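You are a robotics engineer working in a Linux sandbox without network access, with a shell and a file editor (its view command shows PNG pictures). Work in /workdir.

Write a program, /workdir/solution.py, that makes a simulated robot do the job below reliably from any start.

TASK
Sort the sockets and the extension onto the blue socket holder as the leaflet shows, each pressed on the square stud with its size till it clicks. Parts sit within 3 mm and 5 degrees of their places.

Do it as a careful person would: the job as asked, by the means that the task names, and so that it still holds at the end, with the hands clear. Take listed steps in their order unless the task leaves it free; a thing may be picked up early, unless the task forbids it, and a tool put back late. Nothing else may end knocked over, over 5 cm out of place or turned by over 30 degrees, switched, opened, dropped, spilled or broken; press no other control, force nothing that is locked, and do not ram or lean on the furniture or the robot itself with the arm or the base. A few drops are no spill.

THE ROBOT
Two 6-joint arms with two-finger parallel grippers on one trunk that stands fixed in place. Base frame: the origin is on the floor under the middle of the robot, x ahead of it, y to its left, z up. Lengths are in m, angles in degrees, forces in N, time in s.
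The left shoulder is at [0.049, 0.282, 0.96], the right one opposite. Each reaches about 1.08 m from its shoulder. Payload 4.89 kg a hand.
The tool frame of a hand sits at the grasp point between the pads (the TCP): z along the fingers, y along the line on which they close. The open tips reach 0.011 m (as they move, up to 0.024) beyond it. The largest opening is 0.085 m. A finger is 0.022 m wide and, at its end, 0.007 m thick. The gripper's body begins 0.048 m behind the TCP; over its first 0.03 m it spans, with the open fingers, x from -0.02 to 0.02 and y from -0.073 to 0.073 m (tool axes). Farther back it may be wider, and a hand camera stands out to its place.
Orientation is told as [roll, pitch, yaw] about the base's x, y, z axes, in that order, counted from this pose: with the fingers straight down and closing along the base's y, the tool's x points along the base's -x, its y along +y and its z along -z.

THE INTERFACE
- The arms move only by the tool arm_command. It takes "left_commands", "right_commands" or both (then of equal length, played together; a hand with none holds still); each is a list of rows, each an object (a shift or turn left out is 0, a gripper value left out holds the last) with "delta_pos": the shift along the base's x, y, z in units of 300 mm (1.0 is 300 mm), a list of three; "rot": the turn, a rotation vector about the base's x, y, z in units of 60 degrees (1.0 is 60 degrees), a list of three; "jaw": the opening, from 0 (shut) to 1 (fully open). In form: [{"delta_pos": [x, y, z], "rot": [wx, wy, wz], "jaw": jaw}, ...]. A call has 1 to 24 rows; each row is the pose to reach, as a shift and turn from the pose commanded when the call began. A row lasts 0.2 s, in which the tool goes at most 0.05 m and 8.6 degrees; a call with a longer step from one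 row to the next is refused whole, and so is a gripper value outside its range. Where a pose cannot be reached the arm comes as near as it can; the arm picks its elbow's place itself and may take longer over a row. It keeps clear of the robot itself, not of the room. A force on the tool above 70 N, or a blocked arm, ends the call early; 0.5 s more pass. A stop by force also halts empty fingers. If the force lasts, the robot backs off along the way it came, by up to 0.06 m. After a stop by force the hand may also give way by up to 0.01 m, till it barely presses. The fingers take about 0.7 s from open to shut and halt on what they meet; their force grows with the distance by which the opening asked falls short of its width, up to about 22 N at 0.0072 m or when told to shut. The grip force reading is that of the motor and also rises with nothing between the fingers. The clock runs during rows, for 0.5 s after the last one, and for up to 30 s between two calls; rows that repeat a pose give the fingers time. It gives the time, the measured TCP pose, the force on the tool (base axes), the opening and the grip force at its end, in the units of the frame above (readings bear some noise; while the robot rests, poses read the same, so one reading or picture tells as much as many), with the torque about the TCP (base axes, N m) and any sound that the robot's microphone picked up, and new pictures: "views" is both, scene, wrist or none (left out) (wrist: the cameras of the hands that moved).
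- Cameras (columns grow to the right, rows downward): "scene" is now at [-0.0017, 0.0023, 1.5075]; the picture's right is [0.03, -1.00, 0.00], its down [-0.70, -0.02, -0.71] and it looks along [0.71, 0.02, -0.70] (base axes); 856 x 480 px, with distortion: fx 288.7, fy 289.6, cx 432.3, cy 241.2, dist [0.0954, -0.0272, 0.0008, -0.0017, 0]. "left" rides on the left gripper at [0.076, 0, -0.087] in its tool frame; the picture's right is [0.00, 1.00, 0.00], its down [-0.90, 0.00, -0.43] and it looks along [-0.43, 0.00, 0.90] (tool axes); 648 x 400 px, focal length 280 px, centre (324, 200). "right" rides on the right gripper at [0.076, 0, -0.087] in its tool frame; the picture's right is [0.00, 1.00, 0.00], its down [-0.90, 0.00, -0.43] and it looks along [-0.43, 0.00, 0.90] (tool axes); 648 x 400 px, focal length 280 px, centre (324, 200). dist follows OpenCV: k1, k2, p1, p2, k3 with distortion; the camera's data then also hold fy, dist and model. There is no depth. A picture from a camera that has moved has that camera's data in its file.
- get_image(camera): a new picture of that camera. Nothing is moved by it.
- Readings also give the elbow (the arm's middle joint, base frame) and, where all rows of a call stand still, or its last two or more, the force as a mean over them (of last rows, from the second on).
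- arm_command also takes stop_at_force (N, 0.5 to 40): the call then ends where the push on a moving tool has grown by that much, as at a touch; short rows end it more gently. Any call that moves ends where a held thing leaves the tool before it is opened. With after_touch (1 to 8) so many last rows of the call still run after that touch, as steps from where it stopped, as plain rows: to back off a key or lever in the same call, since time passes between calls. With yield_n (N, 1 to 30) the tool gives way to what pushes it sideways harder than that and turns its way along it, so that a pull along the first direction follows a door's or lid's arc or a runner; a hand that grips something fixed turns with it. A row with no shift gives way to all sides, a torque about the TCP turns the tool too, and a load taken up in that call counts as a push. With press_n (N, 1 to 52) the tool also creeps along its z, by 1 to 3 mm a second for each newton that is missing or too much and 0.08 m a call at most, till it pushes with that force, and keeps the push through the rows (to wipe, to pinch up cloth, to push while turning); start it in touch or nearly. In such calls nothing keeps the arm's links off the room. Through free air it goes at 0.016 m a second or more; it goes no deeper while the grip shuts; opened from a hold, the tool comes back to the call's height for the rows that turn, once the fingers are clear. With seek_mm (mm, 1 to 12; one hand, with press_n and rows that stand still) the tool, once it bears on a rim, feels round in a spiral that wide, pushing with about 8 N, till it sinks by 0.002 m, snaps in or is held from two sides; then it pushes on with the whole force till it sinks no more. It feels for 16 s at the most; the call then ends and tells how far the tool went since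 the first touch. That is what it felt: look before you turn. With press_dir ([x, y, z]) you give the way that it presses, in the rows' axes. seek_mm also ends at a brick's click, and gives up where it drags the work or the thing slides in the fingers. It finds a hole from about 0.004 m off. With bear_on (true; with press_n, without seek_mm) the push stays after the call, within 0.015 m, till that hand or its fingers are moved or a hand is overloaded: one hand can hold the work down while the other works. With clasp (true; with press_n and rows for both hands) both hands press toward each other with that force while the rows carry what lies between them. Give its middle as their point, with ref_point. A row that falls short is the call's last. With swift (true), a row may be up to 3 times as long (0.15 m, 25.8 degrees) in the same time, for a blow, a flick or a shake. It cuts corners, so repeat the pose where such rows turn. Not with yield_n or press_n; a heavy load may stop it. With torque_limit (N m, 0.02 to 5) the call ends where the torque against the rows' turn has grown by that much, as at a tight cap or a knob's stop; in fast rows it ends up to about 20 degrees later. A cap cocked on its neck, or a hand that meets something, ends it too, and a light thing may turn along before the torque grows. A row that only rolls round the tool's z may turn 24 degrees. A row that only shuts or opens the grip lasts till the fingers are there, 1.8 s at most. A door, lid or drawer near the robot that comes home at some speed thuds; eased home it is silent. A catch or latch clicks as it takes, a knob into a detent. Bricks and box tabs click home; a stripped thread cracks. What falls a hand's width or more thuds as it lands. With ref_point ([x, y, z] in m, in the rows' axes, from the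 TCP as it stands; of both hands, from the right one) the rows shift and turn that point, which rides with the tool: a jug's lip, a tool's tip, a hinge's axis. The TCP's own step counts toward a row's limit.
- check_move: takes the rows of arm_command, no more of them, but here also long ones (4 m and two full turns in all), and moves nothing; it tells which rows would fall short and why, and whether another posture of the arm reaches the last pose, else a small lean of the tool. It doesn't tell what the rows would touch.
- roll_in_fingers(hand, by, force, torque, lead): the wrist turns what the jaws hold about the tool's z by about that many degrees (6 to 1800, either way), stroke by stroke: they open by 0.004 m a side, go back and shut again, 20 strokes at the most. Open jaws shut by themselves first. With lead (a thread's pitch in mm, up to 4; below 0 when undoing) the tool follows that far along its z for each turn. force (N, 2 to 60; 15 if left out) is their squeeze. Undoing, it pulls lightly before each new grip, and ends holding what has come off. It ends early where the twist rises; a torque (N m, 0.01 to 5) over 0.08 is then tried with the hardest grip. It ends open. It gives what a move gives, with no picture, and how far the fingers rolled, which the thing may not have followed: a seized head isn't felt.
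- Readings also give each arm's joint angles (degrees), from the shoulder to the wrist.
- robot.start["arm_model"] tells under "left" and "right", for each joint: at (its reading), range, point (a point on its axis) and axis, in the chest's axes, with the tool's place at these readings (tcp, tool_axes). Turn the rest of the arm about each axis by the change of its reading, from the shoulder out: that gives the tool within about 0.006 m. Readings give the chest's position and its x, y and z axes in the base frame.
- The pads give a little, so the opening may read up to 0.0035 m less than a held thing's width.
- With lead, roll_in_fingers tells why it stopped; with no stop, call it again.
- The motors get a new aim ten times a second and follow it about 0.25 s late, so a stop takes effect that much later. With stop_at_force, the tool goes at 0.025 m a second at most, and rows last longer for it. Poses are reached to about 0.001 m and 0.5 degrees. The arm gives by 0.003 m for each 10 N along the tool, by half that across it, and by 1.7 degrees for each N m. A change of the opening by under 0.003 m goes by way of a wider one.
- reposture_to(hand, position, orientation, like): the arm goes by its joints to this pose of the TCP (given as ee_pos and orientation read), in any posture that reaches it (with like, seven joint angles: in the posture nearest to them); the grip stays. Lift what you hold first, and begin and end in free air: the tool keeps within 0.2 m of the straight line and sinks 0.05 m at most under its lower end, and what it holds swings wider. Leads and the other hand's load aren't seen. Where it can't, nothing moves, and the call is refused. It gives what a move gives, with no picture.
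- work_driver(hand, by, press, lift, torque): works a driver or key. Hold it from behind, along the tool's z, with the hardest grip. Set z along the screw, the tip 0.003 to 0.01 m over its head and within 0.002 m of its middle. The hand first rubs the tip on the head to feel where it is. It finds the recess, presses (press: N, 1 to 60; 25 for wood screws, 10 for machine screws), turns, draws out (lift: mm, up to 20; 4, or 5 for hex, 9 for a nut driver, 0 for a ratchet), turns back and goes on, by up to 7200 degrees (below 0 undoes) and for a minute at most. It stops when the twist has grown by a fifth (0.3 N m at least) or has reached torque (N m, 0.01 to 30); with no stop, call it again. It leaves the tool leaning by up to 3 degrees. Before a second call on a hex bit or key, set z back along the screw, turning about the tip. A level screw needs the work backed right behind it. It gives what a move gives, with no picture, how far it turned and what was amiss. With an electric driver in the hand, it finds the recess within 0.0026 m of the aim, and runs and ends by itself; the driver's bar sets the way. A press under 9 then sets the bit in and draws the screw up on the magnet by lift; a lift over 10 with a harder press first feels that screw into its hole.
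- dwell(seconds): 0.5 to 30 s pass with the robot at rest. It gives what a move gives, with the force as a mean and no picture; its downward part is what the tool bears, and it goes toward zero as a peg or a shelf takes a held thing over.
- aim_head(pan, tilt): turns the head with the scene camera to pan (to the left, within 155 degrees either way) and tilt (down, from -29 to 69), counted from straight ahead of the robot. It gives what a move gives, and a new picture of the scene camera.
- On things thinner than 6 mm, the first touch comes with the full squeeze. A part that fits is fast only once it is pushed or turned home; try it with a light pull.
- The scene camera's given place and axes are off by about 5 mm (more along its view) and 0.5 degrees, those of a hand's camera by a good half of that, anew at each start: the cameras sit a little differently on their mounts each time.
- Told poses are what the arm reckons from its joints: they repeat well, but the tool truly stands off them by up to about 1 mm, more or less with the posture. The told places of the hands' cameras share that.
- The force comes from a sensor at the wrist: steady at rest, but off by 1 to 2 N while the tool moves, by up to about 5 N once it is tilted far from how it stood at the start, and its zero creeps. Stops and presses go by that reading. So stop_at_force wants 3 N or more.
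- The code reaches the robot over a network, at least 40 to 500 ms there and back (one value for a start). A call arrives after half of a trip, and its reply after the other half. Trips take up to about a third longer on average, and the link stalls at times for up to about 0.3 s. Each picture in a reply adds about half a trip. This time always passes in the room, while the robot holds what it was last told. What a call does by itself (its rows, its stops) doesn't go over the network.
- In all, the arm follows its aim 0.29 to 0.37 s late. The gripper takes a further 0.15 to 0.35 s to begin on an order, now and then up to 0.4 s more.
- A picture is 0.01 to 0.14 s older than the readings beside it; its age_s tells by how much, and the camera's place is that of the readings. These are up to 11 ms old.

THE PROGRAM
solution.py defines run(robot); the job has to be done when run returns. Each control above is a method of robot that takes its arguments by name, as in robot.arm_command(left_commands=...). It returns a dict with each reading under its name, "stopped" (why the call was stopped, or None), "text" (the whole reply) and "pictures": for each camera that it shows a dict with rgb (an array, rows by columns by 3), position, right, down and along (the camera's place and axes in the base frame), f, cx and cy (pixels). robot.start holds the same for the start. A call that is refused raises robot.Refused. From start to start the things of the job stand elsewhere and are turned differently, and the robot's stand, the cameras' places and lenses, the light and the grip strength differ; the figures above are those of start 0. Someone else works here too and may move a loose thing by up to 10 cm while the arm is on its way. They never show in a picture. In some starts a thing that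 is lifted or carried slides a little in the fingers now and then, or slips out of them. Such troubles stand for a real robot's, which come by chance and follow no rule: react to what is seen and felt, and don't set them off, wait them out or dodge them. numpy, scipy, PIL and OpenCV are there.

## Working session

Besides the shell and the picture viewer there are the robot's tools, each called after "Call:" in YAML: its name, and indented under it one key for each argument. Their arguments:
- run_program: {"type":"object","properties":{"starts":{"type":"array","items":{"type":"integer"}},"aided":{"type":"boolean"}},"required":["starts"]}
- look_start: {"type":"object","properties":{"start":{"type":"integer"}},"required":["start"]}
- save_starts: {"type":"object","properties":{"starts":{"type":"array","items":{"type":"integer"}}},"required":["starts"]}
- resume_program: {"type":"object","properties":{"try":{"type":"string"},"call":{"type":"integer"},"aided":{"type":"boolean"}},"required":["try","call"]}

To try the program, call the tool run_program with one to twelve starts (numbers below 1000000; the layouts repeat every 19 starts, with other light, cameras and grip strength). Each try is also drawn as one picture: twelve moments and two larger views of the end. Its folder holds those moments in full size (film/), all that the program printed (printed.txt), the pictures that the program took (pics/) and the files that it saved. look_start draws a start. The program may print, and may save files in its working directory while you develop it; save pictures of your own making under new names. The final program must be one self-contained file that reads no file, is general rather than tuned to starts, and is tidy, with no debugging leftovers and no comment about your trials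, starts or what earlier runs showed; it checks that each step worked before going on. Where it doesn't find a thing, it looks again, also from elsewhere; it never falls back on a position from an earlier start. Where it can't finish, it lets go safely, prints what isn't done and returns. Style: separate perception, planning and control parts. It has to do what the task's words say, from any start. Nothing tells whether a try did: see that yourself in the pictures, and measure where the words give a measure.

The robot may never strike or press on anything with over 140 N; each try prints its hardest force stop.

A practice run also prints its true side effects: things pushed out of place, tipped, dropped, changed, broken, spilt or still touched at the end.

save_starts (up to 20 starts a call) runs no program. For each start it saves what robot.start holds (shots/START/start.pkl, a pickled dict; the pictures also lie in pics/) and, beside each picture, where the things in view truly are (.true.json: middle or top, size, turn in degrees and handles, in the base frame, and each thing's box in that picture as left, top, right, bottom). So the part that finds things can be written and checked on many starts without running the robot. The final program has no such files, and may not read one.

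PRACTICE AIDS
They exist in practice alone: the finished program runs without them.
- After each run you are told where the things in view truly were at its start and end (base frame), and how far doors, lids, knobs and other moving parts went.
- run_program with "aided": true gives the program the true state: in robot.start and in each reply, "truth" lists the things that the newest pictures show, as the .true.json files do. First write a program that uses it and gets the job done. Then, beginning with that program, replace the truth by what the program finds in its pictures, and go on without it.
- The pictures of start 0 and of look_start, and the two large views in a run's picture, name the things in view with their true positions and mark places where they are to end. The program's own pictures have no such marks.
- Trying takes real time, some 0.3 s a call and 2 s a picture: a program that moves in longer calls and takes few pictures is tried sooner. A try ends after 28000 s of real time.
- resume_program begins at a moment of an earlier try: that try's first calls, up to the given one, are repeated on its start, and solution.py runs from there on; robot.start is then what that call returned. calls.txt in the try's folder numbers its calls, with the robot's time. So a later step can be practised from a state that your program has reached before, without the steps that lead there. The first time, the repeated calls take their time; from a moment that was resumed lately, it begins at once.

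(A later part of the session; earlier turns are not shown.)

```bash
cd /workdir && cat src/30_parts.py src/35_fallen.py
```

```text
# ---- the parts ------------------------------------------------------------------------

GOOD_FIT = 0.55      # share of a part's edges that a fit has to meet


def sighting(tints, likeness, kind, feet):
    """How much a view shows this kind of part at each of these feet, and how well it sees there."""
    view = tints.view
    toward = view.position - feet
    facing = heading(toward)[:, None]
    distance = np.linalg.norm(toward, axis=1)
    slant = np.hypot(toward[:, 0], toward[:, 1]) / distance

    def on_ring(image, radius, heights, angles):
        points = feet[:, None, None] + radius * spokes(facing + angles)[:, None] + np.array(heights)[:, None, None] * UP
        return sample(image, view.project(points)).reshape(len(feet), -1)

    front, all_round = np.linspace(-70, 70, 7), np.arange(0, 360, 45)
    band = on_ring(likeness, kind.radius, (0.006, 0.010, 0.014), front).mean(1)
    if kind.colour in HUES:
        beside = np.hstack([on_ring(likeness, kind.radius + 0.005, (0.003,), front * 1.3),
                            on_ring(likeness, kind.radius, (0.024,), front[1:-1])])
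        score = np.clip((band - 0.8 * beside.mean(1)) / 0.7, 0, None)
    else:
        score = np.clip(2 * band - 1, 0, 1) * np.clip(on_ring(tints.brightness, kind.radius, (0.010,), front).mean(1) / 0.4, 0, 1)
    if kind.corners == 6:
        hollow = np.median(on_ring(tints.brightness, 0.32 * kind.flats, (kind.height,), all_round), 1)
        rim = np.maximum(*(on_ring(tints.brightness, kind.top_radius + d, (kind.height,), all_round) for d in (-0.002, 0.003)))
        contrast = np.log((np.percentile(rim, 20, axis=1) + 0.1) / (hollow + 0.1))
        score *= (0.25 if kind.colour in HUES else 0) + 0.75 * np.tanh(np.maximum(contrast, 0) / 0.6)
    shown = np.hstack([on_ring(tints.clear, kind.radius, (0.003, kind.height), front[::3])]).min(1)
    return score, shown * np.clip((0.50 - distance) / 0.2, 0, 1) * np.clip((slant - 0.12) / 0.2, 0, 1)


def part_scores(looks, kind, feet):
    """The views' joint evidence for this kind of part at each of these feet, and its weight."""
    total, weight = np.zeros(len(feet)), np.zeros(len(feet))
    for tints in looks if len(feet) else ():
        score, seen = sighting(tints, tints.likeness(kind.colour), kind, feet)
        total += score * seen
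        weight += seen
    return total / (weight + 0.25), weight


def likely_feet(looks, kind, grid):
    """The feet of the grid at which some view shows the band's colour, or for a white band a dark top."""
    total, weight = np.zeros(len(grid)), np.zeros(len(grid))
    for tints in looks:
        toward = tints.view.position - grid
        near = np.flatnonzero(np.linalg.norm(toward, axis=1) < 0.5)
        if kind.colour in HUES:
            image = cv2.blur(tints.likeness(kind.colour), (5, 3))
            pixels = tints.view.project(grid[near] + 0.8 * kind.radius * unit(toward[near] * (1, 1, 0)) + 0.01 * UP)
        else:
            dark = np.clip(2 - tints.brightness / 0.25, 0, 1)
            image = np.maximum(cv2.blur(dark, (5, 5)) - cv2.blur(dark, (61, 61)), 0)
            pixels = tints.view.project(grid[near] + kind.height * UP)
        seen = sample(tints.clear, pixels) if len(near) else 0
        total[near] += seen * sample(image, pixels) if len(near) else 0
        weight[near] += seen
    return grid[total > 0.3 * weight + 0.01]


def find_part(looks, kind, grid):
    """The best few places for this kind of part on the grid of feet: (score, foot), the best first."""
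    feet = likely_feet(looks, kind, grid)
    scores, _ = part_scores(looks, kind, feet)
    places = []
    while len(places) < 3 and len(feet) and scores.max() > 0.15:
        foot = feet[scores.argmax()]
        close = foot + level_grid(*[np.arange(-3, 4) * 0.001] * 2, 0.0).reshape(-1, 3)
        fine, _ = part_scores(looks, kind, close)
        places.append((fine.max(), close[fine.argmax()]))
        scores[np.linalg.norm(feet - foot, axis=1) < 0.02] = 0
    return sorted(places, key=lambda place: -place[0])


def find_standing(looks, bench, kinds, area):
    """Where parts of these kinds stand on the bench in this area, clear of the other known ones: {kind: foot}."""
    grid = area_grid(area, 0.003, bench.height).reshape(-1, 3)
    grid = grid[bench.off_holder(grid) > 0.005]
    places = [(score, kind, foot) for kind in kinds for score, foot in find_part(looks, kind, grid)]
    others, feet = [part.foot for kind, part in bench.loose.items() if kind not in kinds], {}
    for score, kind, foot in sorted(places, key=lambda place: -place[0]):
        if score > 0.33 and kind not in feet and all(apart(foot, other) > 0.018 for other in (*others, *feet.values())):
            feet[kind] = foot
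    return feet


def part_edges(kind, facing):
    """A part's edges in its own frame, seen from this heading.

    Gives points, the directions along and out of the edge at each, and how far each can be trusted.
    """
    rows, top = [], kind.height * UP
    half_side = kind.flats / 2 * np.tan(np.pi / kind.corners)
    for angle in (np.arange(kind.corners) + (0.5 if kind.corners == 6 else 0)) * 360 / kind.corners:
        out, along = spokes(angle), spokes(angle + 90)
        rows += [(top + kind.flats / 2 * out + share * half_side * along, along, out, 1.0)
                 for share in (-0.6, -0.2, 0.2, 0.6)]
    if kind.corners == 6:
        rows += [(top + kind.top_radius * spokes(angle), spokes(angle + 90), spokes(angle), 1.0)
                 for angle in facing + np.arange(0, 360, 12)]
    arcs = [(z, kind.radius + BAND_THICKNESS, 0.35) for z in BAND]
    arcs += [(z, radius, 0.6) for z, radius in EXTENSION_STEPS if kind.corners == 4]
    for z, radius, trust in arcs:
        rows += [(radius * spokes(angle) + z * UP, spokes(angle + 90), UP, trust)
                 for angle in facing + np.linspace(-65, 65, 9)]
    return [np.array(column) for column in zip(*rows)]


def edges_seen(view, kind, part):
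    return part_edges(kind, heading(part.local(view.position)))


def match_outline(view, kind, guess, span):
    """The shift within span and the turn at which a part's edges lie best on the picture's."""
    shade = np.log(cv2.GaussianBlur(view.rgb, (0, 0), 0.7) + 20)
    shifts = level_grid(*[np.arange(-span, span + 1e-6, 0.0005)] * 2, 0.0).reshape(-1, 1, 3)
    best_score, best = -1.0, guess
    for turn in np.arange(0, 360 / kind.corners, 5.0):
        part = replace(guess, yaw=guess.yaw + turn)
        points, along, outward, _ = edges_seen(view, kind, part)
        world = part.points(points)
        _, normals = edge_directions(view, world, along @ part.axes.T, outward @ part.axes.T)
        pixels = view.project(world + shifts)
        steps = np.linalg.norm(sample(shade, pixels + normals) - sample(shade, pixels - normals), axis=2)
        scores = np.sqrt(np.minimum(steps, 0.8)).mean(1)
        if scores.max() > best_score:
            best_score, best = scores.max(), replace(part, foot=part.foot + shifts[scores.argmax(), 0])
    return best


def fit_part(views, kind, guess, spread, reaches=(2.5, 2, 1.5)):
    """Fit a part to the edges in these views; gives it and the share of its edges that were met.

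    spread tells how far its foot (three values), its heading and its lean (two) may be from the guess.
    """
    def placed(state):
        return Frame(state[:3], state[3], np.r_[state[4:], 0.0])

    def gaps(state):
        part = placed(state)
        return np.concatenate([weight * ((view.project(part.points(points)) - pixels) * normals).sum(1)
                               for view, (points, pixels, normals, weight) in zip(views, found)])

    state = start = np.r_[guess.foot, guess.yaw, guess.lean[:2]]
    for reach in reaches:
        part, found, distinct = placed(state), [], []
        for view in views:
            points, along, outward, trust = edges_seen(view, kind, part)
            pixels, normals, strength = find_edges(view, part.points(points), along @ part.axes.T,
                                                   outward @ part.axes.T, reach)
            found.append((points, pixels, normals, trust * np.clip(strength / 5 - 0.2, 0, 1)))
            distinct += list(strength > 5.5)
        state = settle(gaps, state, start, np.array(spread), 0.2)
    weights = np.concatenate([weight for *_, weight in found])
    return placed(state), np.mean((np.abs(gaps(state)) < 0.6 * weights) & distinct)


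def measure_standing(view, kind, guess, span=0.006):
    """The exact place and heading of a part that stands within span of the guess; None if it isn't there."""
    part, share = fit_part([view], kind, match_outline(view, kind, guess, span), (0.003, 0.003, 0.002, 10, 0.01, 0.01))
    measure_standing.info = share
    return replace(part, lean=np.zeros(3)) if share >= GOOD_FIT else None


def measure_held(view, kind, expected, closing):
    """Where a held part is, which may have slid down or swung about the closing line; None if unclear."""
    best_share, best = 0.0, None
    spread = (0.003, 0.003, 0.003, 10, 4, 4)
    for slide, swing in [(0, 0)] + [(s, w) for s in (0, 0.005, 0.010, 0.016) for w in (0, -8, 8, -18, 18)]:
        guess = replace(expected, lean=expected.lean + swing * closing)
        guess.foot = expected.points(kind.height * UP) - guess.axes @ (kind.height * UP) - slide * UP
        if best is not None:
            guess = match_outline(view, kind, guess, 0.006)
        part, share = fit_part([view], kind, guess, spread)
        if best is None or share > best_share:
            best_share, best = share, part
        if best_share >= GOOD_FIT + 0.15:
            break
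    measure_held.info = best_share
    return best if best_share >= GOOD_FIT - 0.1 else None


def band_shows(tints, kind, part):
    """Whether the band of a part that stands here has this kind's colour rather than another."""
    facing = heading(tints.view.position - part.foot) + np.linspace(-60, 60, 13)
    points = part.foot + kind.radius * spokes(facing)[:, None] + np.array([0.006, 0.010, 0.014])[:, None] * UP
    pixels = tints.view.project(points)
    shares = {colour: sample(tints.likeness(colour), pixels).mean() for colour in HUES}
    return max(shares.values()) < 0.3 or max(shares, key=shares.get) == kind.colour


# ---- a part that may have fallen any way ----------------------------------------------

BAND_MIDDLE = np.mean(BAND)


class Evidence:
    """What one view tells of a part of this kind, the things on the map being known already."""

    def __init__(self, view, bench, kind):
        self.view, self.kind = view, kind
        tints = Tints(view, bench.height)
        self.clear = view.clear(bench.outlines(kind))
        self.shade = np.log(cv2.GaussianBlur(view.rgb, (0, 0), 0.8) + 20)
        self.colour = tints.likeness(kind.colour) if kind.colour in HUES else tints.whiteness
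        if kind.colour == "blue":
            plate = bench.holder.points(rectangle_edges((0, 0), np.add(HOLDER_SIZE, 0.01), PLATE_TOP, 0.002)[0])
            self.colour *= np.clip((tints.coolness - 0.8) / 0.3, 0.1 + 0.9 * view.clear([plate], margin=1), 1)
        printed = [bench.holder.points(rectangle_edges(middle, np.add(size, 0.004), PLATE_TOP, 0.002)[0])
                   for middle, size in (label_of(other) for other in LEAFLET_ORDER if other.colour == kind.colour)]
        printed += [leaflet.points(leaflet_face([-0.5, 0.5], [[0], [1]])).reshape(-1, 3) for leaflet in bench.leaflets]
        self.patches = cv2.blur(self.colour * view.clear(printed, margin=1), (7, 7))

    def weight(self, middles):
        nearness = np.clip((0.50 - np.linalg.norm(middles - self.view.position, axis=-1)) / 0.3, 0, 1)
        return nearness * sample(self.clear, self.view.project(middles))

    def scores(self, middles, axes):
        """How well the part matches with its band's middle at these places and its top these ways."""
        view, kind = self.view, self.kind
        toward = view.position - middles
        near = unit(toward - (toward * axes).sum(1, keepdims=True) * axes + 1e-9)
        frames = np.stack([near, np.cross(axes, near), axes], 1)

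        def pixels(local):
            return view.project(middles[:, None] + (local - BAND_MIDDLE * UP) @ frames)

        def mean(values, at, weights=1.0):
            weights = weights * sample(self.clear, at)
            return (values * weights).sum(1) / (weights.sum(1) + 1)

        points, along, ends = round_edges(kind)
        at = pixels(points)
        normals = 1.3 * unit(pixels(points + 1e-4 * along) - at + 1e-12)[..., ::-1] * (1, -1)
        steps = np.linalg.norm(sample(self.shade, at + normals) - sample(self.shade, at - normals), axis=2)
        rise = (toward * axes).sum(1, keepdims=True) + BAND_MIDDLE - points[:, 2]
        shown = (ends == 0) | (ends * rise > 0.15 * np.linalg.norm(toward, axis=1, keepdims=True))
        outline = mean(np.tanh(steps / 0.4), at, shown)
        inside = pixels(ring(kind.radius, (0.0045, 0.010, 0.015), np.linspace(-60, 60, 5)))
        outside = pixels(ring(kind.radius, (-0.001, 0.020), np.linspace(-50, 50, 5)))
        band = mean(sample(self.colour, inside), inside) - 0.7 * mean(sample(self.colour, outside), outside)
        return outline * (0.25 + 0.75 * np.clip(band / 0.65, 0, 1))


@lru_cache(maxsize=None)
def round_edges(kind):
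    """The edges that a part shows to a camera on its x side, however it is turned about its own axis.

    Gives points, the direction along the edge at each, and which end has to face the camera (0: neither).
    """
    front, back = np.linspace(-72, 72, 5), np.linspace(108, 252, 5)
    top = kind.top_radius if kind.corners == 6 else 0.006
    arcs = [(z, kind.radius + BAND_THICKNESS, 0.75 * front, 0) for z in BAND]
    arcs += [(0.0, kind.radius - 0.0005, front, 0), (0.0, kind.radius - 0.0005, back, -1),
             (kind.height, top, front, 0), (kind.height, top, back, 1), (0.0, 0.007, np.arange(0, 360, 60), -1)]
    if kind.corners == 6:
        arcs.append((kind.height, 0.53 * kind.flats, np.arange(0, 360, 60), 1))
    rows = [(radius * spokes(angle) + z * UP, spokes(angle + 90), end) for z, radius, angles, end in arcs for angle in angles]
    rows += [((0.0, sign * kind.width_at(z) / 2, z), UP, 0)
             for z in np.linspace(0.005, min(kind.height - 0.003, 0.072 if kind.corners == 6 else 0.058), 7) for sign in (1, -1)]
    return [np.array(column) for column in zip(*rows)]


def joint_scores(looks, middles, axes):
    weights = [look.weight(middles) for look in looks]
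    return sum(weight * look.scores(middles, axes) for weight, look in zip(weights, looks)) / (sum(weights) + 0.2)


def band_places(looks, area, bench):
    """The few places in this area at which the views agree on a patch of the band's colour."""
    heights = (0.012, 0.021, 0.030, 0.039, 0.050, 0.066)
    grid = np.array([area_grid(area, 0.004, bench.height + z) for z in heights]).reshape(-1, 3)
    total, weight = np.zeros(len(grid)), np.zeros(len(grid))
    for look in looks:
        seen = look.weight(grid)
        total += seen * np.minimum(sample(look.patches, look.view.project(grid)), 0.6)
        weight += seen
    scores, places = total / (weight + 0.6), []
    while len(places) < 5 and scores.max() > 0.1:
        places.append(grid[scores.argmax()])
        scores[np.linalg.norm((grid - places[-1]) * (1, 1, 0.4), axis=1) < 0.02] = 0
    return places


def match_attitude(looks, place, floor):
    """The score, band's middle and axis of the part that best matches these views near this place."""
    random, count = np.random.default_rng(0), 2400
    looks = sorted(looks, key=lambda look: -look.weight(place[None])[0])[:4]
    middles = place + random.normal(0, (0.004, 0.004, 0.005), (count, 3))
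    axes = unit(random.normal(0, 1, (count, 3)) * np.repeat([(1, 1, 0.03), (1, 1, 1), (1, 1, 1), (1, 1, 40)], count // 4, 0))
    for spread in np.geomspace(0.003, 0.0004, 9):
        scores = joint_scores(looks, middles, axes)
        kind = looks[0].kind
        lowest = np.minimum(-BAND_MIDDLE * axes[:, 2] - kind.radius * np.hypot(*axes[:, :2].T),
                            (kind.height - BAND_MIDDLE) * axes[:, 2] - kind.top_radius * np.hypot(*axes[:, :2].T))
        scores -= 20 * np.maximum(floor - 0.003 - middles[:, 2] - lowest, 0)
        best = np.argsort(-scores)[:max(6, int(10000 * spread))]
        result = scores[best[0]], middles[best[0]], axes[best[0]]
        parents = random.choice(best, 360)
        flipped = np.where(random.random((360, 1)) < 40 * spread, -1, 1)
        middles = np.r_[middles[best], middles[parents] + random.normal(0, 0.6 * spread, (360, 3))]
        axes = np.r_[axes[best], flipped * unit(axes[parents] + random.normal(0, 40 * spread, (360, 3)))]
    return result


def find_anyhow(views, bench, kind, area):
    """The places and attitudes that a part may have in this area: (score, frame), the best first."""
    looks = [Evidence(view, bench, kind) for view in views]
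    matches = [match_attitude(looks, place, bench.height) for place in band_places(looks, area, bench)]
    return [(score, Frame.along(middle - BAND_MIDDLE * axis, axis))
            for score, middle, axis in sorted(matches, key=lambda match: -match[0])]


def likely_places(views, bench, kind, area):
    """The places in this area that are worth a close look for a part, the best first."""
    standing = find_standing([Tints(view, bench.height) for view in views], bench, [kind], area)
    matches = [(score, part.points(kind.height / 2 * UP)) for score, part in find_anyhow(views, bench, kind, area)]
    matches += [(0.55, foot) for foot in standing.values()]
    return [place for score, place in sorted(matches, key=lambda match: -match[0]) if score > 0.22]


def at_rest(kind, part, bench):
    """A fallen part's frame, made exact where it can only be lying or standing on its head on the bench."""
    middle, facing = part.points(kind.height / 2 * UP), heading(part.axes[:, 2])
    spot = np.r_[middle[:2], bench.height]
    if abs(part.tipped - 93) < 13 and middle[2] < bench.height + kind.radius + 0.003:
        part = Frame.lying(kind, spot, facing)
        return part if kind.corners == 6 else Frame.along(part.foot + 0.001 * UP, unit(spokes(facing) - 0.1 * UP))
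    if part.tipped > 165 and middle[2] < bench.height + kind.height / 2 + 0.005:
        return Frame.along(spot + kind.height * UP, -UP)
    return part


def identify(views, bench, kind, place):
    """How a part stands or lies near this place, by close views from several sides; None if it isn't there."""
    looks, area = [Tints(view, bench.height) for view in views], area_round(place, 0.06)
    matches = find_anyhow(views, bench, kind, area)
    feet = list(find_standing(looks, bench, [kind], area).values())
    feet += [part.foot for _, part in matches if part.tipped < 15]
    if apart(bench.seat(kind).foot, place) < 0.06:
        feet += [bench.seat(kind).foot + rise * UP for rise in (0.002, STUD_TOP - SEAT)]
    for foot, tints in product(feet, looks):
        part = measure_standing(tints.view, kind, Frame(foot))
        if part and band_shows(tints, kind, part):
            part, share = fit_part(views, kind, part, (0.003, 0.003, 0.005, 10, 0.01, 0.01), (4, 2.5, 2))
            if share >= GOOD_FIT - 0.15:
                return Frame(part.foot, part.yaw)
    return at_rest(kind, matches[0][1], bench) if matches and matches[0][0] > 0.43 else None
```

```bash
cd /workdir && cat src/40_plan.py
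```

```text
# ======================================================================================
# Planning
# ======================================================================================

LOOK_HEIGHT, TRAVEL_HEIGHT = 0.135, 0.185    # of an empty hand's TCP over the bench
CLEAR_HEIGHT = 0.110                         # of a carried part's lower end: just over the tallest seated one
TILTS = (0, 10, 20, 30, 38)
TILT_RANGE = (-58, 41)                       # beyond this the hand or its camera would meet the bench
YAWS = np.arange(-125, 126, 5.0)
PICK_PLAY, RELEASE_PLAY = 0.012, 0.005       # by how much the fingers open wider than the part
PAD_INSET = 0.010                            # from the fingertips to the middle of a grip


@dataclass
class Bench:
    """The map: what is known to stand on the bench."""
    holder: Frame = None
    leaflets: list = field(default_factory=list)
    clutter: np.ndarray = None
    loose: dict = field(default_factory=dict)
    seated: list = field(default_factory=list)
    last_seen: dict = field(default_factory=dict)        # of parts that are off the map
    known_wood: list = field(default_factory=list)       # places that are surely on the bench top
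    failed_poses: list = field(default_factory=list)

    @property
    def height(self):
        return self.holder.foot[2]

    def seat(self, kind):
        return Frame(self.holder.points([*kind.stud, SEAT]), self.holder.yaw)

    def forget(self, kind, place):
        self.loose.pop(kind, None)
        self.last_seen[kind] = place

    def parts(self, without=None):
        parts = {**self.loose, **{kind: self.seat(kind) for kind in self.seated}}
        return {kind: part for kind, part in parts.items() if kind != without}

    def outlines(self, without=None):
        return [part.points(ring(kind.radius, (0, kind.height))) for kind, part in self.parts(without).items()]

    def off_holder(self, points):
        return (np.abs(self.holder.local(points)[..., :2]) - np.array(HOLDER_SIZE) / 2).max(-1)

    def posts(self, without):
        """The parts and the studs as upright cylinders: the middle of each one's top, and its radius."""
        posts = [(self.holder.points([*kind.stud, STUD_TOP]), 0.009) for kind in LEAFLET_ORDER if kind != without]
        for kind, part in self.parts(without).items():
            if part.tipped:
                posts += [(part.points(z * UP) + kind.radius * UP, kind.radius) for z in np.linspace(0, kind.height, 6)]
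            else:
                posts.append((part.foot + kind.height * UP, kind.radius))
        return posts

    def room(self, points, without=None):
        """How far each cloud of points (the last but one axis) stays from everything."""
        above = points[..., 2] - self.height
        gaps = np.minimum(above, np.maximum(self.off_holder(points), above - PLATE_TOP))
        low, high = points.reshape(-1, 3).min(0), points.reshape(-1, 3).max(0)
        for top, radius in self.posts(without):
            if np.all(top > low - 0.04) and np.all(top[:2] < high[:2] + 0.04):
                gaps = np.minimum(gaps, np.maximum(apart(points, top) - radius, points[..., 2] - top[2]))
        depth, width, height = LEAFLET_SIZE
        for leaflet in self.leaflets:
            local = leaflet.local(points)
            before = (local[..., 2] * depth - local[..., 0] * height) / np.hypot(depth, height)
            outside = np.maximum(np.maximum(before, np.abs(local[..., 1]) - width / 2), local[..., 2] - height)
            gaps = np.minimum(gaps, outside - 0.010)
        return gaps.min(-1)

    def in_clutter(self, points):
        """Whether each cloud of points comes low over something that isn't known."""
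        cells = np.round((points[..., :2] - np.array(WORK_AREA)[:, 0]) / MAP_CELL).astype(int)
        cells = np.clip(cells, 0, np.array(self.clutter.shape) - 1)
        return (self.clutter[cells[..., 0], cells[..., 1]] & (points[..., 2] < self.height + 0.055)).any(-1)

    def failures(self, pose):
        """How often a pose much like this one has failed."""
        return sum(np.linalg.norm(pose.at - other.at) < 0.03 and abs(pose.yaw - other.yaw) < 25
                   and abs(pose.tilt - other.tilt) < 15 for other in self.failed_poses)


# ---- what the hands can do ------------------------------------------------------------

@lru_cache(maxsize=None)
def hand_cloud(width, play):
    """Points on the open hand, on its fingertips once they have closed by play, and on the wrist (tool frame)."""
    clouds = [hand_blocks(width)[0].reshape(-1, 3), ring(0.065, (-0.2, -0.25, -0.3))]
    for block in hand_blocks(width + play):
        sizes = [np.linalg.norm(np.diff(block, axis=axis), axis=-1).max() for axis in range(3)]
        shares = [np.linspace(0, 1, 1 + int(np.ceil(size / limit))) for size, limit in zip(sizes, (0.006, 0.02, 0.008))]
        weights = [np.stack([1 - share, share], 1) for share in shares]
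        filled = np.einsum("ai,bj,ck,ijkd->abcd", *weights, block)
        skin = np.ones(filled.shape[:3], bool)
        skin[1:-1, 1:-1, 1:-1] = False
        clouds.append(filled[skin])
    return np.concatenate(clouds)


def hand_points(poses, width, play=0.0):
    cloud = hand_cloud(round(width, 3), round(play, 3))
    return np.array([pose.at + cloud @ pose.axes.T for pose in poses])


def shoulder(side):
    return LEFT_SHOULDER * (1, 1 if side == "left" else -1, 1)


def reach_to_spare(side, pose):
    """By how much the arm is short of its full stretch in this pose."""
    along = pose.axes[:, 2]
    wrist = pose.at - HAND_LENGTH * along - shoulder(side)
    offset = np.degrees(np.arcsin(min(WRIST_OFFSET / np.hypot(*wrist[:2]), 1)))
    azimuth = heading(wrist) + (offset if side == "left" else -offset)
    if abs(pose.yaw - azimuth) > 150:
        return -1.0
    joint = wrist - WRIST_LINK * unit(np.cross(along, spokes(azimuth + 90)))
    return ARM_SPAN - np.hypot(joint @ spokes(azimuth), joint[2])


def pose_costs(bench, kind, poses, width, play):
    """For each hand, how unwelcome each of these poses is for holding a part; infinite if impossible."""
    spare = {side: np.array([min(reach_to_spare(side, pose), reach_to_spare(side, pose.at_height(bench.height + TRAVEL_HEIGHT)))
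                             for pose in poses]) for side in SIDES}
    costs, within = np.full(len(poses), np.inf), np.maximum(*spare.values()) > 0.010
    if within.any():
        points = hand_points([pose for pose, reached in zip(poses, within) if reached], width, play)
        room = bench.room(points, kind)
        costs[within] = np.where(room > 0.001, (np.maximum(0.006 - room, 0) / 0.0016) ** 2, np.inf)
        costs[within] += 20 * bench.in_clutter(points)
    costs += [(pose.yaw / 110) ** 2 + 6 * bench.failures(pose) for pose in poses]
    return {side: costs + np.where(spare[side] > 0.010, 3 * np.exp(-spare[side] / 0.04), np.inf) for side in SIDES}


def within_reach(bench, side, pose):
    """This pose, drawn back toward the shoulder till the arm reaches it and the open hand has room."""
    back = unit((shoulder(side) - pose.at) * (1, 1, 0))
    for _ in range(50):
        if reach_to_spare(side, pose) > 0.02 and bench.room(hand_points([pose], FULL_OPENING))[0] > 0.012:
            break
        pose = pose.shifted(0.01 * back)
    return pose


def route(bench, side, start, goal, opening, height):
    """Poses that lead from start to goal at this height or more, within reach and round the leaflets."""
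    z = max(bench.height + height, min(start.at[2], goal.at[2]))
    ends = [pose.at_height(max(z, pose.at[2])) for pose in (start, goal)]
    best_lack, best = np.inf, None
    for back, straight in product((0, 0.05, 0.10, 0.16, 0.24), (False, True)):
        between = [replace(end.shifted((-back, 0, 0)), tilt=0.0 if straight else end.tilt) for end in ends]
        path = [ends[0], *between, ends[1]] if back or straight else ends
        poses = [a.toward(b, share) for a, b in zip(path, path[1:]) for share in np.linspace(0, 1, 12)]
        room, spare = bench.room(hand_points(poses, opening)), [reach_to_spare(side, pose) for pose in poses]
        lack = max(min(0.02, room[0], room[-1]) - 0.003 - room.min(), min(0.01, spare[0], spare[-1]) - 0.002 - min(spare))
        if lack < best_lack:
            best_lack, best = lack, path
        if lack < 0:
            break
    return [*best, goal]


def free_spots(bench, kind):
    """A few places on bare bench near the holder, those that both hands reach best first."""
    grid = area_grid(WORK_AREA, 0.02, bench.height).reshape(-1, 3)
    grid = grid[np.abs(bench.off_holder(grid) - 0.125) < 0.08]
    rings = grid[:, None] + ring(0.03, (0.03,))
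    on_wood = (Delaunay(np.array(bench.known_wood)[:, :2]).find_simplex(rings[..., :2]) >= 0).all(1)
    grid, spots = grid[on_wood & (bench.room(rings, kind) > 0.015) & ~bench.in_clutter(rings)], []
    for spot in sorted(grid, key=lambda spot: max(apart(spot, shoulder(side)) for side in SIDES)):
        if all(apart(spot, other) > 0.05 for other in spots):
            spots.append(spot)
    return spots[:14]


# ---- a part that stands ---------------------------------------------------------------

@dataclass
class Grip:
    """How a hand holds a part: its foot in the tool frame, and the tool's tilt and yaw less the part's
    heading while the part is upright."""
    kind: Kind
    width: float
    foot: np.ndarray
    tilt: float
    twist: float = 0.0

    @classmethod
    def planned(cls, kind, tip, tilt):
        width, axes = kind.width_at(tip), Pose(np.zeros(3), 0, tilt).axes
        return cls(kind, width, (0, 0, tip_reach(width) - PAD_INSET) - (tip + PAD_INSET) * UP @ axes, tilt)

    @property
    def hang(self):
        """How far the foot is below the TCP."""
        return self.pose(np.zeros(3), 0.0).at[2]

    def pose(self, foot, yaw):
        """The tool's pose at this yaw that has the part upright on this foot."""
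        pose = Pose(np.zeros(3), yaw, self.tilt)
        return pose.shifted(foot - pose.axes @ self.foot)

    def costs(self, bench, foot, play):
        """For each hand, the cost of each of YAWS for holding the part on this foot."""
        return pose_costs(bench, self.kind, [self.pose(foot, yaw) for yaw in YAWS], self.width, play)


@dataclass
class Plan:
    """Which hand takes a part and how, and where it goes: onto its stud, or first to a spot on the bench."""
    cost: float
    side: str
    grip: Grip
    yaw: float
    spot: np.ndarray = None
    spot_yaw: float = 0.0


def grips(kind):
    for tilt in TILTS:
        for rank, tip in enumerate(kind.tips):
            yield Grip.planned(kind, tip, tilt), tilt / 8 + 1.2 * rank


def seating_costs(bench, grip):
    return grip.costs(bench, bench.seat(grip.kind).foot, RELEASE_PLAY)


def seating_yaw(costs, aligned):
    """Of the tool's four yaws, a quarter turn apart, that suit a square hole, the best one and its cost."""
    options = wrap(aligned + 90 * np.arange(4))
    prices = np.interp(options, YAWS, np.minimum(costs, 1e4), left=1e4, right=1e4)
    return options[prices.argmin()], prices.min()


def plan_direct(bench, kind, part, sides, seatings):
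    """The best way to take a part and put it on its stud in one grip; None if there is none."""
    best = Plan(100.0, None, None, 0.0)
    for index, (grip, price) in enumerate(grips(kind)):
        if price >= best.cost:
            continue
        if index not in seatings:
            seatings[index] = seating_costs(bench, grip)
        picking = grip.costs(bench, part.foot, PICK_PLAY)
        for side in sides:
            for yaw, cost in zip(YAWS, price + picking[side]):
                if cost < best.cost:
                    aligned = yaw + bench.holder.yaw - part.yaw
                    prices = [seating_yaw(seatings[index][side], aligned + hole)[1] for hole in kind.holes]
                    cost += (np.mean(prices) + max(prices)) / 2
                    if cost < best.cost:
                        best = Plan(cost, side, grip, yaw)
    return best if best.side else None


def plan_detour(bench, kind, part, sides, seatings, away):
    """The best way to bring a part to a spot from which it can be seated, well off the place away."""
    spots = [spot for spot in free_spots(bench, kind) if apart(spot, away) > 0.07]
    onward = [(spot, plan_direct(bench, kind, Frame(spot), SIDES, seatings)) for spot in spots[:6]]
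    best = Plan(100.0, None, None, 0.0)
    for grip, price in grips(kind):
        picking = grip.costs(bench, part.foot, PICK_PLAY) if price < best.cost else {}
        for side, (spot, rest) in product([side for side in sides if side in picking], onward):
            cost = picking[side].min() + 0.5 * price + (rest.cost + 3 if rest else np.inf)
            if cost < best.cost:
                placing = grip.costs(bench, spot, PICK_PLAY)[side]
                if cost + placing.min() < best.cost:
                    best = Plan(cost + placing.min(), side, grip, YAWS[picking[side].argmin()],
                                spot, YAWS[placing.argmin()])
    return best if best.side else None


def plan_part(bench, kind, sides=SIDES, away=None):
    """The best plan for a standing part, or with away one that moves it off that place; None if there is none."""
    seatings, part = {}, bench.loose[kind]
    plans = [plan_direct(bench, kind, part, sides, seatings) if away is None else None]
    if plans[0] is None or plans[0].cost > 6:
        plans.append(plan_detour(bench, kind, part, sides, seatings, part.foot if away is None else away))
    return min(filter(None, plans), key=lambda plan: plan.cost, default=None)


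# ---- a part that has fallen -----------------------------------------------------------

@dataclass
class Rescue:
    """How a hand takes a fallen part, and how it sets it down again: upright, or else on its side."""
    cost: float
    width: float
    play: float
    take: Pose
    leaving_tilt: float
    upright: bool
    side: str = None
    leave: Pose = None
    outcome: Frame = None


def holds(kind, part):
    """All the ways to close the fingers on a fallen part, across it or on its two ends."""
    axis = part.axes[:, 2]
    yaws = np.arange(-120, 121, 20.0) if abs(axis[2]) > 0.97 else wrap(heading(axis) + np.array([0, 180]))
    ways = [(rank, yaw, waist, kind.width_at(waist - 0.008)) for yaw in yaws for rank, waist in enumerate(kind.waists)]
    if abs(axis[2]) < 0.2:
        ways += [(4, wrap(heading(axis) + turn), kind.height / 2, kind.height) for turn in (90, -90)]
    for (price, yaw, waist, width), tilt in product(ways, (-56, -50, -35, -18, 0, 18, 34, 40)):
        angle = wrap(tilt + np.degrees(np.arctan2(axis @ spokes(yaw), axis[2])))
        upright = width != kind.height and TILT_RANGE[0] <= angle <= TILT_RANGE[1]
        leaving_tilt = tilt if width == kind.height else angle if upright else angle - 90 * np.sign(angle)
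        if TILT_RANGE[0] <= leaving_tilt <= TILT_RANGE[1]:
            pose = Pose(part.points(waist * UP), yaw, tilt)
            fingers = pose.axes[:, 2]
            pose = pose.shifted((PAD_INSET - tip_reach(width)) * fingers)
            shallower = unit(fingers @ axis * axis - fingers + 1e-9)
            for back, play in product((0.002, 0.006, 0.010, 0.0135)[:4 if abs(tilt) < 20 else 2], (PICK_PLAY, 0.006)):
                yield Rescue(price + (back / 0.004) ** 2 + 4 * (play < PICK_PLAY) + abs(tilt) / 40, width,
                             min(play, FULL_OPENING - width), pose.shifted(back * shallower), leaving_tilt, upright)


def possible(bench, kind, rescues):
    """Those of these holds that a hand can take, the best first."""
    found = []
    for size in {(rescue.width, rescue.play) for rescue in rescues}:
        alike = [rescue for rescue in rescues if (rescue.width, rescue.play) == size]
        for side, costs in pose_costs(bench, kind, [rescue.take for rescue in alike], *size).items():
            found += [replace(rescue, cost=rescue.cost + cost, side=side) for rescue, cost in zip(alike, costs) if cost < 100]
    return sorted(found, key=lambda rescue: rescue.cost)


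def set_down(kind, part, rescue, spot, yaw):
    """This rescue, ended on this spot at this yaw of the tool."""
    leave = Pose(np.zeros(3), yaw, rescue.leaving_tilt)
    turn = leave.axes @ rescue.take.axes.T
    outcome = Frame(spot) if rescue.upright else Frame.lying(kind, spot, heading(turn @ part.axes[:, 2]))
    return replace(rescue, leave=leave.shifted(outcome.foot - turn @ (part.foot - rescue.take.at)), outcome=outcome)


def plan_rescue(bench, kind):
    """The best way to stand a fallen part up, or to lay it where that can be done; None if there is none."""
    @lru_cache(maxsize=None)
    def standing_up(spot, facing):
        lying = Frame.lying(kind, np.array(spot), facing)
        options = possible(bench, kind, [hold for hold in holds(kind, lying) if hold.upright and hold.cost < 4.5])
        return options[0].cost + 2 if options else np.inf

    part, best, tried = bench.loose[kind], None, set()
    ends = list(product(free_spots(bench, kind), np.arange(-120, 121, 30.0)))
    for rescue in possible(bench, kind, list(holds(kind, part))) if ends else ():
        in_tool = (part.foot - rescue.take.at) @ rescue.take.axes
        style = (rescue.side, rescue.upright, round(rescue.leaving_tilt), *np.round(in_tool, 3))
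        limit = best.cost if best else 100
        if style in tried or rescue.cost + (0 if rescue.upright else 6) >= limit:
            continue
        tried.add(style)
        endings = [set_down(kind, part, rescue, *end) for end in ends]
        costs = pose_costs(bench, kind, [ending.leave for ending in endings], rescue.width, rescue.play)[rescue.side]
        costs += [rescue.cost + 3 * apart(spot, part.foot) for spot, _ in ends]
        for index in np.argsort(costs)[:30]:
            cost, outcome = costs[index], endings[index].outcome
            if not rescue.upright and cost + 6 < limit:
                cost += standing_up(tuple(ends[index][0]), 30 * round(heading(outcome.axes[:, 2]) / 30))
            elif not rescue.upright:
                break
            if cost < limit:
                best, limit = replace(endings[index], cost=cost), cost
    return best
```

```bash
cd /workdir && cat src/50_arm.py
```

```text
# ======================================================================================
# Control
# ======================================================================================

class Trouble(Exception):
    """A step didn't work out."""


class Dropped(Trouble):
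    """A part left the fingers over this place."""

    def __init__(self, kind, place):
        super().__init__("it slipped out of the fingers")
        self.kind, self.place = kind, place


class Blocked(Trouble):
    """The hand met something that isn't on the map."""


class Lost(Trouble):
    """A part is nowhere to be seen."""


@dataclass
class Load:
    """What a hand carries: how far it reaches below the TCP, and the pose and opening at which it was taken."""
    kind: Kind
    hang: float
    origin: Pose
    opening: float


class Arm:
    """One arm: keeps the commanded pose and turns paths into rows."""
    ROW_STEP, LOADED_STEP, ROW_TURN, MOST_ROWS = 0.040, 0.025, 8.0, 24
    EMPTY = 0.008            # fingers that have closed farther than this hold nothing

    def __init__(self, robot, side):
        self.robot, self.side = robot, side
        self.reply = robot.start
        self.opening = FULL_OPENING
        self.load = None
        self.clicked = False
        self.mount = np.zeros(6)
        self.holder = None       # where this arm last saw the holder
        self.pose = Pose(np.zeros(3))
        self.pose = self.measured_pose()

    def reading(self, name):
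        return np.array(self.reply[f"{self.side}_{name}"], float)

    @property
    def width(self):
        return float(self.reading("gripper_width"))

    @property
    def axes(self):
        turn = Rotation.from_euler("xyz", self.reading("orientation"), degrees=True)
        return turn.as_matrix() @ FINGERS_DOWN

    def measured_pose(self):
        axes = self.axes
        yaw = self.pose.yaw + wrap(heading(axes[:, 1]) - 90 - self.pose.yaw)
        return Pose(self.reading("ee_pos"), yaw, np.degrees(np.arctan2(axes[:, 2] @ spokes(yaw), -axes[2, 2])))

    def point(self, in_tool):
        """Where a point that rides with the tool is now."""
        return self.reading("ee_pos") + self.axes @ in_tool

    def look(self):
        picture = self.robot.get_image(camera=self.side)["pictures"][self.side]
        return View(picture, self.mount, self.width)

    def send(self, poses, **options):
        """Play these poses as one call; tell whether it ran to its end."""
        rows = [{"delta_pos": ((p.at - self.pose.at) / 0.3).tolist(),
                 "rot": (Rotation.from_matrix(p.axes @ self.pose.axes.T).as_rotvec(degrees=True) / 60).tolist(),
                 "jaw": float(min(self.opening / FULL_OPENING, 1))} for p in poses]
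        try:
            self.reply = self.robot.arm_command(**{f"{self.side}_commands": rows}, **options)
        except self.robot.Refused as refusal:
            raise Trouble(f"a move was refused: {refusal}") from refusal
        stopped = str(self.reply["stopped"] or "")
        self.clicked |= any(sound in str(self.reply.get("heard")) for sound in ("snap", "click"))
        self.pose = self.measured_pose() if "left the tool" in stopped else poses[-1]
        if self.load and self.width < self.EMPTY:
            kind, self.load = self.load.kind, None
            raise Dropped(kind, self.reading("ee_pos"))
        if "left the tool" in stopped:
            raise Trouble(f"the {self.side} arm was {stopped}")
        return not stopped

    def rows_along(self, path, step):
        """Poses for the rows along a path, eased at both ends of each leg."""
        poses, last = [], self.pose
        for goal in path:
            turn = np.hypot(goal.yaw - last.yaw, goal.tilt - last.tilt)
            span = max(np.linalg.norm(goal.at - last.at) / step, turn / self.ROW_TURN)
            if span > 1e-3:
                speeds = np.array([0.5] + [1.0] * int(np.ceil(span - 1)) + [0.5])
                poses += [last.toward(goal, share) for share in np.cumsum(speeds) / speeds.sum()]
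            last = goal
        return poses + [last]

    def move(self, *path, step=None):
        """Follow a path through free air."""
        poses = self.rows_along(path, step or (self.LOADED_STEP if self.load else self.ROW_STEP))
        while poses:
            count = min(len(poses), self.MOST_ROWS)
            while abs(poses[count - 1].yaw - self.pose.yaw) + abs(poses[count - 1].tilt - self.pose.tilt) > 160:
                count -= 1
            if not self.send(poses[:count]):
                self.pose = self.measured_pose()
                raise Blocked(f"the {self.side} arm was {self.reply['stopped']}")
            poses = poses[count:]
        real = self.measured_pose()
        miss = np.linalg.norm(real.at - self.pose.at)
        if miss > 0.002 or np.hypot(real.yaw - self.pose.yaw, real.tilt - self.pose.tilt) > 1.2:
            self.pose = real
        if miss > 0.02:
            raise Trouble(f"the {self.side} arm fell short")

    def set_opening(self, opening):
        self.opening = opening
        self.send([self.pose] * 2)

    def grasp(self, kind, width, hang):
        """Close the fingers on a part of this width."""
        opening = self.opening
        self.set_opening(0.0)
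        if abs(self.width - width) > 0.0035:
            self.set_opening(opening)
            raise Trouble("the fingers didn't close on it")
        self.load = Load(kind, hang, self.pose, opening)

    def release(self, opening):
        self.load = None
        self.set_opening(opening)

    def lower(self, z, force, step=0.005):
        """Go straight down to this height or till the push has grown by force; tell whether it touched."""
        while self.pose.at[2] > z + 1e-4:
            count = int(min(np.ceil((self.pose.at[2] - z) / step), self.MOST_ROWS))
            goal = self.pose.at_height(max(z, self.pose.at[2] - count * step))
            if not self.send([self.pose.toward(goal, (i + 1) / count) for i in range(count)], stop_at_force=force):
                self.pose = goal.at_height(self.reading("ee_pos")[2])
                return True
        return False

    def touch_down(self, z):
        """Lower the load till it bears on something, which is expected at this height; tell whether it does."""
        return self.lower(z + 0.008, force=6) or self.lower(z - 0.012, force=4, step=0.001)

    def seek(self):
        """Feel round for the hole while bearing down lightly."""
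        self.send([self.pose] * 3, press_n=10, seek_mm=3.5, press_dir=[0.0, 0.0, -1.0])
        self.pose = self.measured_pose()

    def settle(self, goal, in_tool):
        """Put a point that rides with the tool exactly where it is in the pose goal.

        The joints have some play, so the tool comes in the same way each time and is corrected by its readings.
        """
        target, aim = goal.at + goal.axes @ in_tool, goal
        for _ in range(2):
            lead = replace(aim.shifted((0.0, 0.0015, 0.006)), yaw=aim.yaw - 1)
            self.move(lead, aim, step=0.01)
            miss = target - self.point(in_tool)
            if np.hypot(*miss[:2]) < 0.0003:
                break
            aim = self.pose.shifted(miss)


class Hands:
    """Both arms: one works over the bench while the other waits at the side."""

    def __init__(self, robot, bench):
        self.bench = bench
        self.arms = {side: Arm(robot, side) for side in SIDES}
        self.working = None

    @staticmethod
    def parking(arm):
        return Pose(np.array([0.42, 0.52 if arm.side == "left" else -0.52, 1.05]))

    @staticmethod
    def travel_height(arm):
        return CLEAR_HEIGHT + arm.load.hang if arm.load else TRAVEL_HEIGHT

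    def nearer(self, place):
        return self.arms["left" if place[1] > 0 else "right"]

    def clear_the_view(self):
        for arm in self.arms.values():
            arm.move(arm.pose.at_height(max(arm.pose.at[2], self.parking(arm).at[2])), self.parking(arm))

    def go(self, arm, goal):
        """Take a hand to a pose over the bench."""
        if self.working not in (None, arm):
            self.park()
        self.working = arm
        arm.move(*route(self.bench, arm.side, arm.pose, goal, max(arm.opening, arm.width), self.travel_height(arm)))

    def go_over(self, arm, goal):
        self.go(arm, goal.at_height(self.bench.height + self.travel_height(arm)))

    def lift(self, arm):
        z = max(arm.pose.at[2], self.bench.height + self.travel_height(arm))
        arm.move(arm.pose.at_height(z), step=arm.LOADED_STEP)

    def park(self):
        if self.working:
            self.go(self.working, self.parking(self.working))
        self.working = None
```

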